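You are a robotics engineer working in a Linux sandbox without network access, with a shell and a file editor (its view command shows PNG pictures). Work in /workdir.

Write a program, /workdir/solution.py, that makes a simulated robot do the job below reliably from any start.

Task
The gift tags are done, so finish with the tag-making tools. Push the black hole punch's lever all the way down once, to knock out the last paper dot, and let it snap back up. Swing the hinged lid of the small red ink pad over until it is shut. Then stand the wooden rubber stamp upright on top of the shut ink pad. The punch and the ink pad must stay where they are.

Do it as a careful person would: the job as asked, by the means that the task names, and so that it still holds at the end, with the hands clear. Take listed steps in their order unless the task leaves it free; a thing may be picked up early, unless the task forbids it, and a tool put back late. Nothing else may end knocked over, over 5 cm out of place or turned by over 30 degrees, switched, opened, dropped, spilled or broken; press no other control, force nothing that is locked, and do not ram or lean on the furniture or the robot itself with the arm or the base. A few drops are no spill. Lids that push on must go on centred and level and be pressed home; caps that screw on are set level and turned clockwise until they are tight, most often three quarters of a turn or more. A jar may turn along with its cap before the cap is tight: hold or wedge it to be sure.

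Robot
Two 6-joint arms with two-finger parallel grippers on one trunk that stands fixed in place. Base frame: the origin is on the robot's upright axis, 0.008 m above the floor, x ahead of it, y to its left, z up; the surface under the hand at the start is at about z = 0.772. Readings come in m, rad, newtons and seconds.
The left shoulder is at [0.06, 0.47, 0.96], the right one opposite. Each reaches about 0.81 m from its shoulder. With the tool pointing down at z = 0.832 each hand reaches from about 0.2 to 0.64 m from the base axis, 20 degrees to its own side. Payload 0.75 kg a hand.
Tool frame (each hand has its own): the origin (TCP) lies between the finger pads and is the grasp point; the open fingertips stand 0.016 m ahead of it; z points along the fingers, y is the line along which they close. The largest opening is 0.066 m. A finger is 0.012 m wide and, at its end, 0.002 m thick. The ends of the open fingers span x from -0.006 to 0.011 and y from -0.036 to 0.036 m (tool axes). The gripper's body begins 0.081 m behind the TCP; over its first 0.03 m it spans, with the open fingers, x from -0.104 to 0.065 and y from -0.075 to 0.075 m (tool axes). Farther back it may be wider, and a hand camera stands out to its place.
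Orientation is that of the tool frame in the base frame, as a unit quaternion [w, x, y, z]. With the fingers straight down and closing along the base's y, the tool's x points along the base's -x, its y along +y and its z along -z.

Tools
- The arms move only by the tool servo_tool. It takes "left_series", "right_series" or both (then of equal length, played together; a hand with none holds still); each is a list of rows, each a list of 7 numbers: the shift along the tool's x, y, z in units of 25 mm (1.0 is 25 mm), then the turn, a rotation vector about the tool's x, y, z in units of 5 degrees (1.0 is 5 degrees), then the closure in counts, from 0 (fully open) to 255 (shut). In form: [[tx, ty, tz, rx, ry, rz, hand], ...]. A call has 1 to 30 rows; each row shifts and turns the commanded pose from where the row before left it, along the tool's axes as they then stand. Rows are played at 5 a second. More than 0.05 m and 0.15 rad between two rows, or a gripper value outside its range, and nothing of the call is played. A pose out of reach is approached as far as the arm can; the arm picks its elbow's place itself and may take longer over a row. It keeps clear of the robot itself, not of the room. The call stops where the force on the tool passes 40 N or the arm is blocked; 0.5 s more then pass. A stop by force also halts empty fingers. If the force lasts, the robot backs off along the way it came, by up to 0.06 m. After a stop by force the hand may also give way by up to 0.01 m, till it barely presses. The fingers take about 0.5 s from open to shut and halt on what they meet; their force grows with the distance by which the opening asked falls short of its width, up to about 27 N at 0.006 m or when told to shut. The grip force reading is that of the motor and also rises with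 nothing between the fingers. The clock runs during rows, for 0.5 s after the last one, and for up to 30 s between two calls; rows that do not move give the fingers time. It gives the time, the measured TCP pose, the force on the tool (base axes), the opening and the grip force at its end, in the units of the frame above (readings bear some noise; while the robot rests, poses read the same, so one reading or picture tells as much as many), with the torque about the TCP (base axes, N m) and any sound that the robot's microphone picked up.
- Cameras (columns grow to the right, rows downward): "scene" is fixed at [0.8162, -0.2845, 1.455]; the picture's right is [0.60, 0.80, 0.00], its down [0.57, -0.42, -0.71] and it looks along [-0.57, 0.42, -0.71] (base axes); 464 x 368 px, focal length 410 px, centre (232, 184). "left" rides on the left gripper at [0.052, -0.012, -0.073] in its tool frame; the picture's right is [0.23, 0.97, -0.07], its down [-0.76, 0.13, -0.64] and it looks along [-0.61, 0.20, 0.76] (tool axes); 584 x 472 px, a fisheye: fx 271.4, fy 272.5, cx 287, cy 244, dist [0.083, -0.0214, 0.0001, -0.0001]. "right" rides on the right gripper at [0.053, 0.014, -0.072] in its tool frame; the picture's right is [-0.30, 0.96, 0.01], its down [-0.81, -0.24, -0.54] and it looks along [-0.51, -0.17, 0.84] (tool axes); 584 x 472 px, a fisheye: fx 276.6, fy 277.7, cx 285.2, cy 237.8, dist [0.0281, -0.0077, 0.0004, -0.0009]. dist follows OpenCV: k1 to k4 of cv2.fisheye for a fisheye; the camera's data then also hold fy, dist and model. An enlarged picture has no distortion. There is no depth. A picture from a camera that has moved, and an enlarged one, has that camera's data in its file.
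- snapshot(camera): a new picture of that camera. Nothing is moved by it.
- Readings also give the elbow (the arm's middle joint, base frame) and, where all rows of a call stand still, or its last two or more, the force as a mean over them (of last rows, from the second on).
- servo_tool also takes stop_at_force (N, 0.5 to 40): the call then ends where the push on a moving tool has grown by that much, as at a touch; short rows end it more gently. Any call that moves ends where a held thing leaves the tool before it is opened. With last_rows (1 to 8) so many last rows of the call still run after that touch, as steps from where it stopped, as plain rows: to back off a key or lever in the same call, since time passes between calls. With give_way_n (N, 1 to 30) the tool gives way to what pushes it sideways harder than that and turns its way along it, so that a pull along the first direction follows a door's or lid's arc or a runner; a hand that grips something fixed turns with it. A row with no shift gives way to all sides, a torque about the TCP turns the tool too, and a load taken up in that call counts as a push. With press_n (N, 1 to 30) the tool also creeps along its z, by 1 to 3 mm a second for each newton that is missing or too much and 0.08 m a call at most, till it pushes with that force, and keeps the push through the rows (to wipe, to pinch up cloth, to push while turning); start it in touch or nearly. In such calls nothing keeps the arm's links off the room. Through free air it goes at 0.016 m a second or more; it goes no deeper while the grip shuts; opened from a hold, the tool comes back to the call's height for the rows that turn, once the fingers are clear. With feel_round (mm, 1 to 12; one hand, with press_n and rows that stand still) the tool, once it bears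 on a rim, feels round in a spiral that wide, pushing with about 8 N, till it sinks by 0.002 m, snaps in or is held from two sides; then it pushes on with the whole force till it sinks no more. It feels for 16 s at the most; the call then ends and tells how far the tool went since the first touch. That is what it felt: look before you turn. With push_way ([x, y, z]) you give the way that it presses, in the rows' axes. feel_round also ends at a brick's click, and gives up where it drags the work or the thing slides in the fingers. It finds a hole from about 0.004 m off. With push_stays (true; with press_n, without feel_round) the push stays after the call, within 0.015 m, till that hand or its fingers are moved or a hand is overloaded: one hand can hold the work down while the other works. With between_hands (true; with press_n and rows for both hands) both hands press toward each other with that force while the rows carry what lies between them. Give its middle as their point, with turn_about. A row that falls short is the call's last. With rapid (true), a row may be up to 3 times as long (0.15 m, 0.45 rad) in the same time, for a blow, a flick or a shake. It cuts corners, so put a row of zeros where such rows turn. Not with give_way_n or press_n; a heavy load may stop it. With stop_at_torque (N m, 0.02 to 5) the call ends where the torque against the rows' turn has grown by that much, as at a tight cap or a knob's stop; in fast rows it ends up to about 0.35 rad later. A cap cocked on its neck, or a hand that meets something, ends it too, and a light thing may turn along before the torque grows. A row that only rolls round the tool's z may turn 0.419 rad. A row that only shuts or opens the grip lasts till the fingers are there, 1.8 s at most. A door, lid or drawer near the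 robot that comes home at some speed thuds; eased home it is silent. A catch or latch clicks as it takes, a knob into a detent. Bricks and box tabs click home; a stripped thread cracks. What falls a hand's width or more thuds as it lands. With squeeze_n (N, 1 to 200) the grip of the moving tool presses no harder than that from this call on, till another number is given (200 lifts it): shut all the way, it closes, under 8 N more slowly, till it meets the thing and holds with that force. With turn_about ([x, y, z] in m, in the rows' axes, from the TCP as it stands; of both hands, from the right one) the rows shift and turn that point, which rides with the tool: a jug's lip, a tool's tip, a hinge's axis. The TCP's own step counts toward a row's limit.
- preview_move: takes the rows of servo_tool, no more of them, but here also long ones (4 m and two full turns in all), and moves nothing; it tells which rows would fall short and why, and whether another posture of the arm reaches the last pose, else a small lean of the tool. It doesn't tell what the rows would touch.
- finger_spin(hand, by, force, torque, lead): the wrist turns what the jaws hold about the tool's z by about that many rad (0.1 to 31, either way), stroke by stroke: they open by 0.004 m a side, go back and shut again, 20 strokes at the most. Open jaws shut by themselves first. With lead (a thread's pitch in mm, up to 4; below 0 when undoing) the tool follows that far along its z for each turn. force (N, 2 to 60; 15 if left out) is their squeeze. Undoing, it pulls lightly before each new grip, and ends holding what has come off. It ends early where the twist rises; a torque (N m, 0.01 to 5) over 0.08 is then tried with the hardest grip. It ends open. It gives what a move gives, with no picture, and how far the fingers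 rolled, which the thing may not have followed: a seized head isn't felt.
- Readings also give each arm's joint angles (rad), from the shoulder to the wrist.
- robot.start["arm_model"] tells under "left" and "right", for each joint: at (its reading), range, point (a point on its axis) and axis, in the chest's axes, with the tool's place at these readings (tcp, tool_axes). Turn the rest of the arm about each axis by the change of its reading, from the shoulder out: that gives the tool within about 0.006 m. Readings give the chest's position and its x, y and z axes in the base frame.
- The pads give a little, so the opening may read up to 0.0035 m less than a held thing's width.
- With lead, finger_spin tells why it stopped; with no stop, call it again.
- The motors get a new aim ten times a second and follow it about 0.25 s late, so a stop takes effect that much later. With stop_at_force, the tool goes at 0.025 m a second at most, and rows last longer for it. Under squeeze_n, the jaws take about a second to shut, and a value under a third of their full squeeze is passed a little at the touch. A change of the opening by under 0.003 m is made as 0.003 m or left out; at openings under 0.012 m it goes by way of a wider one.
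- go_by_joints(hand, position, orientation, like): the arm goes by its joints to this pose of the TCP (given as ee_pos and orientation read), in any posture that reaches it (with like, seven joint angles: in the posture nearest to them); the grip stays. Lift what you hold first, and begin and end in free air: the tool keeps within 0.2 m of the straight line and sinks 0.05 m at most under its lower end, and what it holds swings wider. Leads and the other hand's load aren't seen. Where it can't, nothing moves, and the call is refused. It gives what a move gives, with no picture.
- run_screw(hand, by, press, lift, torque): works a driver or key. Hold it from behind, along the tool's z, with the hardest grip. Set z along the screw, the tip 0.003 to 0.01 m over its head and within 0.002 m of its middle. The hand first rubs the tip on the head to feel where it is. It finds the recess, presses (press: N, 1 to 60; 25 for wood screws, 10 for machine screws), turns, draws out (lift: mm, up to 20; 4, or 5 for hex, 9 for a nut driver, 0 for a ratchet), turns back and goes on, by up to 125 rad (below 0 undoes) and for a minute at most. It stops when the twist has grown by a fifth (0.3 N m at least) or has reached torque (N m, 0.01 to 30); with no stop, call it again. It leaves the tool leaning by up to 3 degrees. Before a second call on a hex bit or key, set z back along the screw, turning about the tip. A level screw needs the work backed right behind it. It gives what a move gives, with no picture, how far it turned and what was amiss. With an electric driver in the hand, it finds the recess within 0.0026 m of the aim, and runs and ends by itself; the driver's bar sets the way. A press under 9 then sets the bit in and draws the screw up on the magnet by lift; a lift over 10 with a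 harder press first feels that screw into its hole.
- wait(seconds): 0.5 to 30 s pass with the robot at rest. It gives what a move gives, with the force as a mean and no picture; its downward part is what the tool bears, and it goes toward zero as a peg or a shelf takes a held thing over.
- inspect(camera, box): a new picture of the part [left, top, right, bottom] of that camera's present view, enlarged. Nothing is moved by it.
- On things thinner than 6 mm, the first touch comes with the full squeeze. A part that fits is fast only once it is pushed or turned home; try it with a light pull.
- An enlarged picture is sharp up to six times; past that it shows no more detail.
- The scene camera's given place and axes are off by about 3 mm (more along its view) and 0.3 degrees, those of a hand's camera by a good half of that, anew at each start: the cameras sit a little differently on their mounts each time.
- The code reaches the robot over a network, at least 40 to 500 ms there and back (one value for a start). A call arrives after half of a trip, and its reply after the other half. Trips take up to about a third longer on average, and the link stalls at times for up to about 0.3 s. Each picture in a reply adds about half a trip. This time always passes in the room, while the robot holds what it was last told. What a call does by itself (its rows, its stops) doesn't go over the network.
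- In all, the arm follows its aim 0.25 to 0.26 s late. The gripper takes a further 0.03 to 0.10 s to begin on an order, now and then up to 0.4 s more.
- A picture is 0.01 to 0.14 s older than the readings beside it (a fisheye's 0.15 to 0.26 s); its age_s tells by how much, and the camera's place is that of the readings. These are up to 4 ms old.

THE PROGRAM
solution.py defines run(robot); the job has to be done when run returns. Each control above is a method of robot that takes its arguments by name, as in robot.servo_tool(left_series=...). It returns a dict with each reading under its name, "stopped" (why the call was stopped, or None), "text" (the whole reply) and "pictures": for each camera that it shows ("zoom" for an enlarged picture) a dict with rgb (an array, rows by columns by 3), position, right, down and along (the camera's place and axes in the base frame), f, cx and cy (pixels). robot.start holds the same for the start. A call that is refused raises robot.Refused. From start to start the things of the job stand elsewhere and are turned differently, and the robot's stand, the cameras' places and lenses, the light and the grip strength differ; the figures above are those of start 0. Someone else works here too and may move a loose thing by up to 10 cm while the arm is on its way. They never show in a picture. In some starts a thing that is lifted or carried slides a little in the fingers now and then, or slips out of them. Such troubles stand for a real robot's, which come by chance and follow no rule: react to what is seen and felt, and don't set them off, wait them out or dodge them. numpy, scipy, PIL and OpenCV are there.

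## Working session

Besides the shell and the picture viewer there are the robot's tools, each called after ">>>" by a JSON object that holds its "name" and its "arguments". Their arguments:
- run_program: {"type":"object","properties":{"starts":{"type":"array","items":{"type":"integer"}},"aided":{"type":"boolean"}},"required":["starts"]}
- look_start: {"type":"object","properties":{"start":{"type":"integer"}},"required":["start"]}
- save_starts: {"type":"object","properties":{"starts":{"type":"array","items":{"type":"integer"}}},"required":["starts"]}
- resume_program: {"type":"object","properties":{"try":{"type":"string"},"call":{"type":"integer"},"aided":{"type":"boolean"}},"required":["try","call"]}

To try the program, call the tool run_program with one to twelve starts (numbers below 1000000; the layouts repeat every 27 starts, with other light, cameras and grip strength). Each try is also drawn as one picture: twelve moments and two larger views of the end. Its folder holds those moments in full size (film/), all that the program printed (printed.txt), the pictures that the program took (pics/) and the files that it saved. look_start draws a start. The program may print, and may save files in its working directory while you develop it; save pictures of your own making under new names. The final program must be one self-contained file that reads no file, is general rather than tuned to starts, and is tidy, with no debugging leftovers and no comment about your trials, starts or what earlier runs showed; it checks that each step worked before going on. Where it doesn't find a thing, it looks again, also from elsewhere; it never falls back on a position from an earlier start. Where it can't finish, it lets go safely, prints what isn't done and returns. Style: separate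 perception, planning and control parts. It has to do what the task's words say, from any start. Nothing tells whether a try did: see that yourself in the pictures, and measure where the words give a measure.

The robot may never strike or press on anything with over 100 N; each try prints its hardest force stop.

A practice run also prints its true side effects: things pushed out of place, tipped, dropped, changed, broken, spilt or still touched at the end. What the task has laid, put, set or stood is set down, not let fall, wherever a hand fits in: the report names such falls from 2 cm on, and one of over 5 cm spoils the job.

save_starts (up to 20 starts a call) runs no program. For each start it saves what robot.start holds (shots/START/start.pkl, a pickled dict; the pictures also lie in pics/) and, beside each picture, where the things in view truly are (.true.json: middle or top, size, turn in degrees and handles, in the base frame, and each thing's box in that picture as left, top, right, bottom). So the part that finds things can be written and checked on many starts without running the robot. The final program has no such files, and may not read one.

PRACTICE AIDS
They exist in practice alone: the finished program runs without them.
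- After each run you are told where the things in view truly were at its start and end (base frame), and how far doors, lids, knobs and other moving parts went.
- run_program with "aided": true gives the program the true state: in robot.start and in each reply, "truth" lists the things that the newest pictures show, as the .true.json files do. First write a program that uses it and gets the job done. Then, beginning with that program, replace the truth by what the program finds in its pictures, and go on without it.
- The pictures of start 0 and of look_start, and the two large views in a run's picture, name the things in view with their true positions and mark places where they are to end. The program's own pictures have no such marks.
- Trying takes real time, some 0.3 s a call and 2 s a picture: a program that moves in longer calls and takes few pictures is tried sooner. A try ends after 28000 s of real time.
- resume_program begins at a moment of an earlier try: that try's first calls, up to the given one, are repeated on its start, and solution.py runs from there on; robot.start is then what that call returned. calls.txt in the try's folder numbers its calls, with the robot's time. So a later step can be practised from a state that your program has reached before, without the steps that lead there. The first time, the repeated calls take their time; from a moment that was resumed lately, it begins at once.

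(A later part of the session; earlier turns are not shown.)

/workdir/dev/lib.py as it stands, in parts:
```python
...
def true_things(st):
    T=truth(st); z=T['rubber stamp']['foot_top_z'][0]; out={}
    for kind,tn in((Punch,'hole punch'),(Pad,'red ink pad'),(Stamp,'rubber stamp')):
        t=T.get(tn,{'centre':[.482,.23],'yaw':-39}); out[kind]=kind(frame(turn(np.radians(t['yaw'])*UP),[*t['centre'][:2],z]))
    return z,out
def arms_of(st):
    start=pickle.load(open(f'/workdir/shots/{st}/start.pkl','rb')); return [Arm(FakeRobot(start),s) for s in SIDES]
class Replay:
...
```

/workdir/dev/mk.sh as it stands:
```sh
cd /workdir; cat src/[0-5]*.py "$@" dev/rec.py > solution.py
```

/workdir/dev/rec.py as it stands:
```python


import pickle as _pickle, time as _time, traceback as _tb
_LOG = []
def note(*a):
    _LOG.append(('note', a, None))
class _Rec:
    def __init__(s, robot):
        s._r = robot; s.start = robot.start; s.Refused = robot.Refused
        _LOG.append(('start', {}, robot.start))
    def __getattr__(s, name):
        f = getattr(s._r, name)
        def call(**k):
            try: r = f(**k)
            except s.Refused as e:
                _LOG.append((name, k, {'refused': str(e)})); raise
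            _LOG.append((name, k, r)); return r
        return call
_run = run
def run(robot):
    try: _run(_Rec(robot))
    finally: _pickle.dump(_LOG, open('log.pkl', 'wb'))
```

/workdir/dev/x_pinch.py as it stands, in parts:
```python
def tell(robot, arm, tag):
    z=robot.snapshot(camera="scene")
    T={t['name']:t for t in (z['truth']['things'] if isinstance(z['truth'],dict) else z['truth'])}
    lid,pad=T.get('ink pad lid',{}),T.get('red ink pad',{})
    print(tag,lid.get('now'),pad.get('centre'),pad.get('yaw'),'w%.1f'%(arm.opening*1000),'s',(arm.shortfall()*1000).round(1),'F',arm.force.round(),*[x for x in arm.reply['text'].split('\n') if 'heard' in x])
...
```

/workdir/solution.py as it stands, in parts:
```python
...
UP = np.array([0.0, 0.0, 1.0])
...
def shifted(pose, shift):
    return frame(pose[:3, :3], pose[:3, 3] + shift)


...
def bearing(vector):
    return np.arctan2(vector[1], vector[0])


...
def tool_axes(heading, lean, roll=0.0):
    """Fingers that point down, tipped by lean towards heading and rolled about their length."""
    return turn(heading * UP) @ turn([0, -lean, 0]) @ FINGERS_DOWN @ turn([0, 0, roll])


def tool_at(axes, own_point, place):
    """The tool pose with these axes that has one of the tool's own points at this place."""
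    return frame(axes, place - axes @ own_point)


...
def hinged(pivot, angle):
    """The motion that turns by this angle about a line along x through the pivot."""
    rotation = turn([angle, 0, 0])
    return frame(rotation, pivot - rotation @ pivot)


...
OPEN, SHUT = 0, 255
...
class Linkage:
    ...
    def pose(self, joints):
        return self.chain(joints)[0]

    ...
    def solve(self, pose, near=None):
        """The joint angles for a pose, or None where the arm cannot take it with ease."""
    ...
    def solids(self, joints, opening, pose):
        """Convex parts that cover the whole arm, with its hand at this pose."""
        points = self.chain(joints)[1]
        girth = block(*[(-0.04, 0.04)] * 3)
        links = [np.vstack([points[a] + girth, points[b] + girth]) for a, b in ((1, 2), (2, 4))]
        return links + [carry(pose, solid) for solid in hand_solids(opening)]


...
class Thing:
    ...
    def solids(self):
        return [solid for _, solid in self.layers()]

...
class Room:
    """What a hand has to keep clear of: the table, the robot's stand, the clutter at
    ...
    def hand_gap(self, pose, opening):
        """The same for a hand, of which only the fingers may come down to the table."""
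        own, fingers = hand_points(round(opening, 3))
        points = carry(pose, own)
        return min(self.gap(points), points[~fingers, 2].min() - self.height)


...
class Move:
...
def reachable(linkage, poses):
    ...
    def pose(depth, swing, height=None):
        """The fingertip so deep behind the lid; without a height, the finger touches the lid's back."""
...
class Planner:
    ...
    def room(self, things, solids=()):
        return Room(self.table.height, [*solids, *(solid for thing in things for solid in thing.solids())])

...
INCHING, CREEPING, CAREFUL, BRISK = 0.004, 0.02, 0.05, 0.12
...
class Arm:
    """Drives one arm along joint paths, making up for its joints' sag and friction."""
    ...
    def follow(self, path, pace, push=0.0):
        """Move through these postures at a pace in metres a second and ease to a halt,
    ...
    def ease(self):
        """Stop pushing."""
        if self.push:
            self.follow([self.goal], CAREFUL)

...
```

>>> {"name": "run_program", "arguments": {"starts": [24,26,41], "aided": true}}

```text
start 24: the program ran to its end; ended at 112 s after 64 calls; force stops 0; side effects: none; picture: runs/024_start24/film.png
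truly, at the start (base frame, m): hole punch lever middle [0.458, 0.152, 0.831], turned to -0.0 degrees (shut 0.0, open 16.0); ink pad lid middle [0.452, 0.039, 0.787], turned to -0.0 degrees (shut 0.0, open 180.0); rubber stamp middle [0.406, -0.189, 0.816], turned 105.0 degrees; red ink pad middle [0.396, 0.045, 0.785], turned -97.0 degrees; hole punch middle [0.465, 0.145, 0.794], turned -133.0 degrees; fox card middle [0.571, -0.138, 0.777], turned -68.0 degrees; paper hat cutout middle [0.591, -0.102, 0.778], turned 127.0 degrees; frosted paper sprig middle [0.616, -0.168, 0.777], turned 41.0 degrees; plywood sledge shape middle [0.631, -0.077, 0.779], turned 65.0 degrees; paper poinsettia middle [0.634, -0.074, 0.777], turned 58.0 degrees; foam tape roll middle [0.624, -0.009, 0.781], turned -95.0 degrees; paper baubles cutout middle [0.643, -0.113, 0.778], turned -135.0 degrees; paper deer cutout middle [0.638, -0.188, 0.778], turned 19.0 degrees; paper poinsettia middle [0.652, -0.06, 0.777], turned -19.0 degrees; paper poinsettia middle [0.665, -0.083, 0.777], turned -6.0 degrees; small paper poinsettia middle [0.673, -0.103, 0.778], turned 83.0 degrees
truly, at the end (base frame, m): hole punch lever middle [0.458, 0.152, 0.831], turned to -0.0 degrees (shut 0.0, open 16.0); ink pad lid middle [0.45, 0.039, 0.802], turned to 30.6 degrees (shut 0.0, open 180.0); rubber stamp middle [0.406, -0.189, 0.816], turned 105.0 degrees; red ink pad middle [0.396, 0.044, 0.785], turned -96.0 degrees; hole punch middle [0.465, 0.145, 0.794], turned -133.0 degrees; foam tape roll middle [0.624, -0.009, 0.781], turned -95.0 degrees; paper hat cutout middle [0.591, -0.102, 0.778], turned 127.0 degrees; greeting card middle [0.63, 0.163, 0.777], turned -105.0 degrees; fox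 card middle [0.571, -0.138, 0.777], turned -68.0 degrees; paper poinsettia middle [0.634, -0.074, 0.777], turned 58.0 degrees; plywood sledge shape middle [0.631, -0.077, 0.779], turned 65.0 degrees; paper poinsettia middle [0.652, -0.06, 0.777], turned -19.0 degrees; paper baubles cutout middle [0.643, -0.113, 0.778], turned -135.0 degrees; paper poinsettia middle [0.665, -0.083, 0.777], turned -6.0 degrees; paper snowball cutout middle [0.663, -0.103, 0.777], turned 7.0 degrees; small paper poinsettia middle [0.673, -0.103, 0.778], turned 83.0 degrees
truly, parts that move: hole punch lever turns from 0 (shut) to 16 (open) degrees: -0 at the start, -0 to -0 on the way, -0 at the end; ink pad lid turns from 0 (shut) to 180 (open) degrees: -0 at the start, -0 to 30.6 on the way, 30.6 at the end
left [180. -10.] -1.0645436305353901
down -0.0 [0.395, 0.045, 0.785] -97.0 w57.1 s [-0.1  0.2 -2.2] F [-6.  6.  4.]
shut -0.0 [0.397, 0.045, 0.785] -97.0 w51.2 s [-0.1  0.2 -2.1] F [-7.  7.  4.]
10 29.8 [0.398, 0.046, 0.793] -97.0 w51.2 s [-1.6 -0.7  0.2] F [ 14. -13.   1.]
20 29.3 [0.396, 0.045, 0.789] -96.0 w51.2 s [-0.1  0.2 -0.7] F [ 11. -12.   2.]
30 29.4 [0.399, 0.044, 0.785] -97.0 w51.2 s [-2.1  1.4 -1.6] F [ 12. -15.  -4.]
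open 30.6 [0.398, 0.043, 0.785] -96.0 w56.1 s [-2.8  1.8 -3.4] F [-3.  4.  1.]
away 30.6 [0.396, 0.044, 0.785] -96.0 w56.1 s [-2.1  2.5  0.3] F [ 12. -13.  -8.]

start 26: the program crashed; ended at 41 s after 28 calls; force stops 0; side effects: none; picture: runs/024_start26/film.png
truly, at the start (base frame, m): hole punch lever middle [0.484, 0.134, 0.842], turned to -0.0 degrees (shut 0.0, open 16.0); ink pad lid middle [0.533, 0.026, 0.797], turned to -0.0 degrees (shut 0.0, open 180.0); rubber stamp middle [0.469, -0.225, 0.825], turned 145.0 degrees; red ink pad middle [0.532, -0.03, 0.794], turned -1.0 degrees; hole punch middle [0.494, 0.132, 0.805], turned -102.0 degrees; fox card middle [0.573, -0.177, 0.787], turned -34.0 degrees; paper hat cutout middle [0.593, -0.12, 0.787], turned 103.0 degrees; frosted paper sprig middle [0.62, -0.195, 0.787], turned 39.0 degrees
truly, at the end (base frame, m): hole punch lever middle [0.484, 0.134, 0.842], turned to -0.0 degrees (shut 0.0, open 16.0); ink pad lid middle [0.533, 0.026, 0.797], turned to -0.0 degrees (shut 0.0, open 180.0); rubber stamp middle [0.469, -0.225, 0.825], turned 145.0 degrees; red ink pad middle [0.532, -0.03, 0.794], turned -1.0 degrees; hole punch middle [0.494, 0.132, 0.805], turned -102.0 degrees; fox card middle [0.573, -0.177, 0.787], turned -34.0 degrees
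truly, parts that move: hole punch lever turns from 0 (shut) to 16 (open) degrees: -0 at the start, -0 to -0 on the way, -0 at the end; ink pad lid turns from 0 (shut) to 180 (open) degrees: -0 at the start, -0 to -0 on the way, -0 at the end
Traceback (most recent call last):
  File "solution.py", line 1847, in run
    try: _run(_Rec(robot))
         ~~~~^^^^^^^^^^^^^
  File "solution.py", line 1814, in run
    m, = j.approach(Pad, plan_pinch); arm = m.arm; pad = j.things[Pad]
         ~~~~~~~~~~^^^^^^^^^^^^^^^^^
  File "solution.py", line 1792, in new
    r = old(self, *a, **k); fn(self, r, *a, **k); return r
  File "solution.py", line 1605, in approach
    raise Trouble(f"the hands cannot get at the {kind.NAME}")
<run_path>.Trouble: the hands cannot get at the ink pad

start 41: the program crashed; ended at 41 s after 28 calls; force stops 0; side effects: none; picture: runs/024_start41/film.png
truly, at the start (base frame, m): hole punch lever middle [0.437, 0.191, 0.839], turned to -0.0 degrees (shut 0.0, open 16.0); ink pad lid middle [0.555, -0.026, 0.795], turned to -0.0 degrees (shut 0.0, open 180.0); rubber stamp middle [0.466, -0.1, 0.823], turned 38.0 degrees; red ink pad middle [0.519, 0.018, 0.792], turned -141.0 degrees; hole punch middle [0.447, 0.19, 0.802], turned -97.0 degrees; greeting card middle [0.593, 0.235, 0.785], turned -77.0 degrees; foam tape roll middle [0.616, 0.064, 0.789], turned -88.0 degrees; paper hat cutout middle [0.596, -0.019, 0.785], turned 103.0 degrees; fox card middle [0.608, -0.074, 0.785], turned -52.0 degrees; frosted paper sprig middle [0.627, -0.094, 0.784], turned 47.0 degrees; patterned paper sheet middle [0.604, 0.409, 0.785], its own corners [[0.542, 0.476, 0.785], [0.537, 0.346, 0.784], [0.667, 0.342, 0.785], [0.672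, 0.472, 0.784]], 100% lying open; paper poinsettia middle [0.633, 0.0, 0.784], turned 65.0 degrees; plywood sledge shape middle [0.63, -0.003, 0.787], turned 72.0 degrees; paper poinsettia middle [0.65, 0.016, 0.785], turned -13.0 degrees; paper deer cutout middle [0.65, -0.112, 0.785], turned 25.0 degrees; paper baubles cutout middle [0.647, -0.037, 0.786], turned -129.0 degrees
truly, at the end (base frame, m): hole punch lever middle [0.437, 0.191, 0.839], turned to -0.0 degrees (shut 0.0, open 16.0); ink pad lid middle [0.555, -0.026, 0.795], turned to -0.0 degrees (shut 0.0, open 180.0); rubber stamp middle [0.466, -0.1, 0.823], turned 38.0 degrees; red ink pad middle [0.519, 0.018, 0.792], turned -141.0 degrees; hole punch middle [0.447, 0.19, 0.802], turned -97.0 degrees; greeting card middle [0.593, 0.235, 0.785], turned -77.0 degrees
truly, parts that move: hole punch lever turns from 0 (shut) to 16 (open) degrees: -0 at the start, -0 to -0 on the way, -0 at the end; ink pad lid turns from 0 (shut) to 180 (open) degrees: -0 at the start, -0 to -0 on the way, -0 at the end
Traceback (most recent call last):
  File "solution.py", line 1847, in run
    try: _run(_Rec(robot))
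         ~~~~^^^^^^^^^^^^^
  File "solution.py", line 1814, in run
    m, = j.approach(Pad, plan_pinch); arm = m.arm; pad = j.things[Pad]
         ~~~~~~~~~~^^^^^^^^^^^^^^^^^
  File "solution.py", line 1792, in new
    r = old(self, *a, **k); fn(self, r, *a, **k); return r
  File "solution.py", line 1605, in approach
    raise Trouble(f"the hands cannot get at the {kind.NAME}")
<run_path>.Trouble: the hands cannot get at the ink pad
```

```bash
cd /workdir && python - <<'E'
import sys; sys.path.insert(0,'/workdir/dev')
from lib import *
import types
run='023_start41'
src=open(f'/workdir/runs/{run}/solution.py').read().split('\ndef _wrap')[0]
m=types.ModuleType('mm'); sys.modules['mm']=m; exec(src,m.__dict__); R=Replay(run); S={}
old=m.Arm.follow
def fo(s,*a,**k):
    old(s,*a,**k)
    if R.i==76: S.update({k:np.array(getattr(s,k)).tolist() for k in('goal','aim','way','extra_lead')}); raise KeyboardInterrupt
m.Arm.follow=fo
try: m.run(R)
except KeyboardInterrupt: pass
st={k:R.start[k] for k in('arm_model','chest axes','chest position')}
open('dev/x_stick.py','w').write(open('dev/x_pinch.py').read().split('def pinch_path')[0]+f'''
def run(robot):
    robot.start={{**robot.start,**{st!r}}}
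    a=Arm(robot,'left'); a.grip=SHUT; a.aim_known=True
    for k,v in {S!r}.items(): setattr(a,k,np.array(v))
    q0=a.goal.copy(); q1=a.linkage.solve(shifted(a.linkage.pose(q0),0.008*UP),q0)
    for p in (0,5,10,15,19,23,28):
        a.follow([q0],CREEPING); a.follow([q0],CREEPING,push=p); tell(robot,a,p); a.ease(); a.follow([q1],CREEPING); tell(robot,a,'  up')
''')
E
bash dev/mk.sh dev/x_stick.py
cat > dev/an22.py <<'E'
import sys; sys.path.insert(0,'/workdir/dev')
from lib import *
def pp(h,l,x,tilt,rot,pad):
    own=tool_at(tool_axes(h,l),np.array([0.0037,0,0.016]),np.array([x,0.0575,0.0068+0.005*abs(np.sin(l))]))
    return [pad.pose@hinged(pad.PIVOT,a)@own for a in np.radians([tilt,tilt+rot])]
for st in range(27):
    z,T=true_things(st); arms=arms_of(st); pad=T[Pad]; room=Room(z,T[Punch].solids()+T[Stamp].solids()); o=f'{st:2d} yaw{np.degrees(bearing(pad.pose[:,0])):5.0f}'
    for lean in (0,15,30,45,58):
        best=(999,'')
        for arm,h,s,x,tilt in itertools.product(arms,(0,np.pi),(1,-1),(-0.028,0,0.028),(0,-6)):
            P=pp(h,s*np.radians(lean),x,tilt,20,pad); k=max(map(arm.linkage.stretch,P))*1000
            if k<best[0] and min(room.hand_gap(p,0.058) for p in P)>0.008 and (k>592 or reachable(arm.linkage,P)): best=(k,arm.side[0])
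        o+=' | %3.0f %s'%best
    print(o)
E
python dev/an22.py
```

```text
 0 yaw   58 | 573 l | 520 r | 467 r | 536 l | 999 
 1 yaw   26 | 545 r | 519 r | 611 r | 654 r | 999 
 2 yaw   59 | 518 l | 476 r | 451 r | 458 l | 999 
 3 yaw  -25 | 999  | 999  | 999  | 999  | 999 
 4 yaw  -30 | 594 l | 638 l | 653 r | 664 r | 999 
 5 yaw  -69 | 507 l | 559 l | 593 r | 575 r | 999 
 6 yaw   44 | 469 r | 415 r | 422 r | 594 l | 999 
 7 yaw   63 | 504 r | 449 r | 430 r | 353 r | 999 
 8 yaw  136 | 591 l | 536 l | 484 l | 600 r | 999 
 9 yaw   10 | 612 r | 572 r | 537 r | 510 r | 999 
10 yaw   58 | 471 l | 462 l | 490 l | 502 l | 999 
11 yaw   15 | 556 r | 520 r | 494 r | 484 r | 999 
12 yaw -160 | 586 r | 539 r | 517 r | 509 r | 999 
13 yaw  -17 | 647 r | 671 r | 697 r | 721 r | 999 
14 yaw -141 | 640 r | 612 r | 593 r | 999  | 999 
15 yaw  -35 | 592 l | 564 l | 690 l | 733 l | 999 
16 yaw   93 | 521 l | 483 l | 463 l | 451 l | 999 
17 yaw   -6 | 620 r | 603 r | 605 r | 720 r | 999 
18 yaw -173 | 582 r | 544 r | 508 r | 481 r | 999 
19 yaw -107 | 546 l | 518 l | 999  | 999  | 999 
20 yaw  118 | 573 l | 517 l | 464 l | 569 r | 999 
21 yaw   99 | 471 r | 433 r | 435 r | 578 r | 999 
22 yaw  165 | 544 r | 520 r | 498 r | 482 r | 999 
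23 yaw  124 | 556 l | 501 l | 447 l | 593 r | 999 
24 yaw  -97 | 565 l | 548 l | 528 r | 509 r | 999 
25 yaw -151 | 546 r | 493 r | 443 r | 406 r | 999 
26 yaw   -1 | 702 l | 667 r | 762 r | 999  | 999 
```

>>> {"name": "resume_program", "arguments": {"try": "023_start41", "call": 76, "aided": true}}

```text
start 41: the program ran to its end; ended at 202 s after 41 calls; force stops 0; side effects: none; picture: runs/025_start41/film.png
truly, at the start (base frame, m): hole punch lever middle [0.437, 0.191, 0.839], turned to -0.0 degrees (shut 0.0, open 16.0); ink pad lid middle [0.555, -0.026, 0.795], turned to -0.0 degrees (shut 0.0, open 180.0); rubber stamp middle [0.466, -0.1, 0.823], turned 38.0 degrees; red ink pad middle [0.519, 0.018, 0.792], turned -141.0 degrees; hole punch middle [0.447, 0.19, 0.802], turned -97.0 degrees; greeting card middle [0.593, 0.235, 0.785], turned -77.0 degrees; foam tape roll middle [0.616, 0.064, 0.789], turned -88.0 degrees; paper hat cutout middle [0.596, -0.019, 0.785], turned 103.0 degrees; fox card middle [0.608, -0.074, 0.785], turned -52.0 degrees; frosted paper sprig middle [0.627, -0.094, 0.784], turned 47.0 degrees; patterned paper sheet middle [0.604, 0.409, 0.785], its own corners [[0.542, 0.476, 0.785], [0.537, 0.346, 0.784], [0.667, 0.342, 0.785], [0.672, 0.472, 0.784]], 100% lying open; paper poinsettia middle [0.633, 0.0, 0.784], turned 65.0 degrees; plywood sledge shape middle [0.63, -0.003, 0.787], turned 72.0 degrees; paper poinsettia middle [0.65, 0.016, 0.785], turned -13.0 degrees; paper deer cutout middle [0.65, -0.112, 0.785], turned 25.0 degrees; paper baubles cutout middle [0.647, -0.037, 0.786], turned -129.0 degrees
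truly, at the end (base frame, m): hole punch lever middle [0.437, 0.191, 0.839], turned to -0.0 degrees (shut 0.0, open 16.0); ink pad lid middle [0.557, -0.029, 0.795], turned to -0.0 degrees (shut 0.0, open 180.0); rubber stamp middle [0.321, -0.064, 0.823], turned 2.0 degrees; red ink pad middle [0.522, 0.015, 0.792], turned -141.0 degrees; paper hat cutout middle [0.596, -0.019, 0.785], turned 103.0 degrees; foam tape roll middle [0.616, 0.064, 0.789], turned -88.0 degrees; plywood sledge shape middle [0.63, -0.003, 0.787], turned 72.0 degrees; paper poinsettia middle [0.633, 0.0, 0.784], turned 65.0 degrees; fox card middle [0.608, -0.074, 0.785], turned -52.0 degrees; paper poinsettia middle [0.65, 0.016, 0.785], turned -13.0 degrees; paper baubles cutout middle [0.647, -0.037, 0.786], turned -129.0 degrees; frosted paper sprig middle [0.627, -0.094, 0.784], turned 47.0 degrees; paper poinsettia middle [0.665, -0.005, 0.785], turned 1.0 degrees; paper snowball cutout middle [0.665, -0.025, 0.785], turned 14.0 degrees; paper deer cutout middle [0.65, -0.112, 0.785], turned 25.0 degrees; small paper poinsettia middle [0.677, -0.023, 0.785], turned 90.0 degrees
truly, parts that move: hole punch lever turns from 0 (shut) to 16 (open) degrees: -0 at the start, -0 to 16 on the way, -0 at the end; ink pad lid turns from 0 (shut) to 180 (open) degrees: -0 at the start, -0 to -0 on the way, -0 at the end
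0 -0.0 [0.519, 0.018, 0.792] -141.0 w0.0 s [ 0.5 -0.8 -0.3] F [-10.  12.   7.]
  up -0.0 [0.519, 0.018, 0.792] -141.0 w0.0 s [-0.3 -0.8 -2.8] F [  8. -13. -11.]
5 -0.0 [0.519, 0.018, 0.792] -141.0 w0.0 s [-0.7 -0.3  0.8] F [-7. 10. 10.]
  up -0.0 [0.519, 0.018, 0.792] -141.0 w0.0 s [-1.7 -1.4 -2.8] F [ 11. -14. -11.]
10 -0.0 [0.519, 0.018, 0.792] -141.0 w0.0 s [-1.4 -1.2  1. ] F [-8. 11. 14.]
  up -0.0 [0.52, 0.018, 0.792] -141.0 w0.0 s [-2.  -1.6 -2.4] F [ 12. -15. -11.]
15 -0.0 [0.52, 0.018, 0.792] -141.0 w0.0 s [-1.3 -1.3  1.2] F [-7. 10. 16.]
  up -0.0 [0.52, 0.017, 0.792] -141.0 w0.0 s [-0.9 -1.2 -2.7] F [ 11. -15. -12.]
19 -0.0 [0.52, 0.017, 0.792] -141.0 w0.0 s [-1.6 -1.6  1.1] F [-10.  11.  21.]
  up -0.0 [0.521, 0.017, 0.792] -141.0 w0.0 s [-1.6 -1.4 -3.2] F [ 12. -14. -11.]
23 -0.0 [0.521, 0.016, 0.792] -141.0 w0.0 s [-3.  -1.3  1.2] F [-10.  15.  24.]
  up -0.0 [0.521, 0.016, 0.792] -141.0 w0.0 s [-2.3 -2.1 -2.1] F [  9. -12. -10.]
28 -0.0 [0.522, 0.016, 0.792] -141.0 w0.0 s [-2.9 -1.3  1.1] F [-10.  12.  27.]
  up -0.0 [0.522, 0.015, 0.792] -141.0 w0.0 s [-2.2 -1.7 -2.1] F [ 12. -14. -11.]
```

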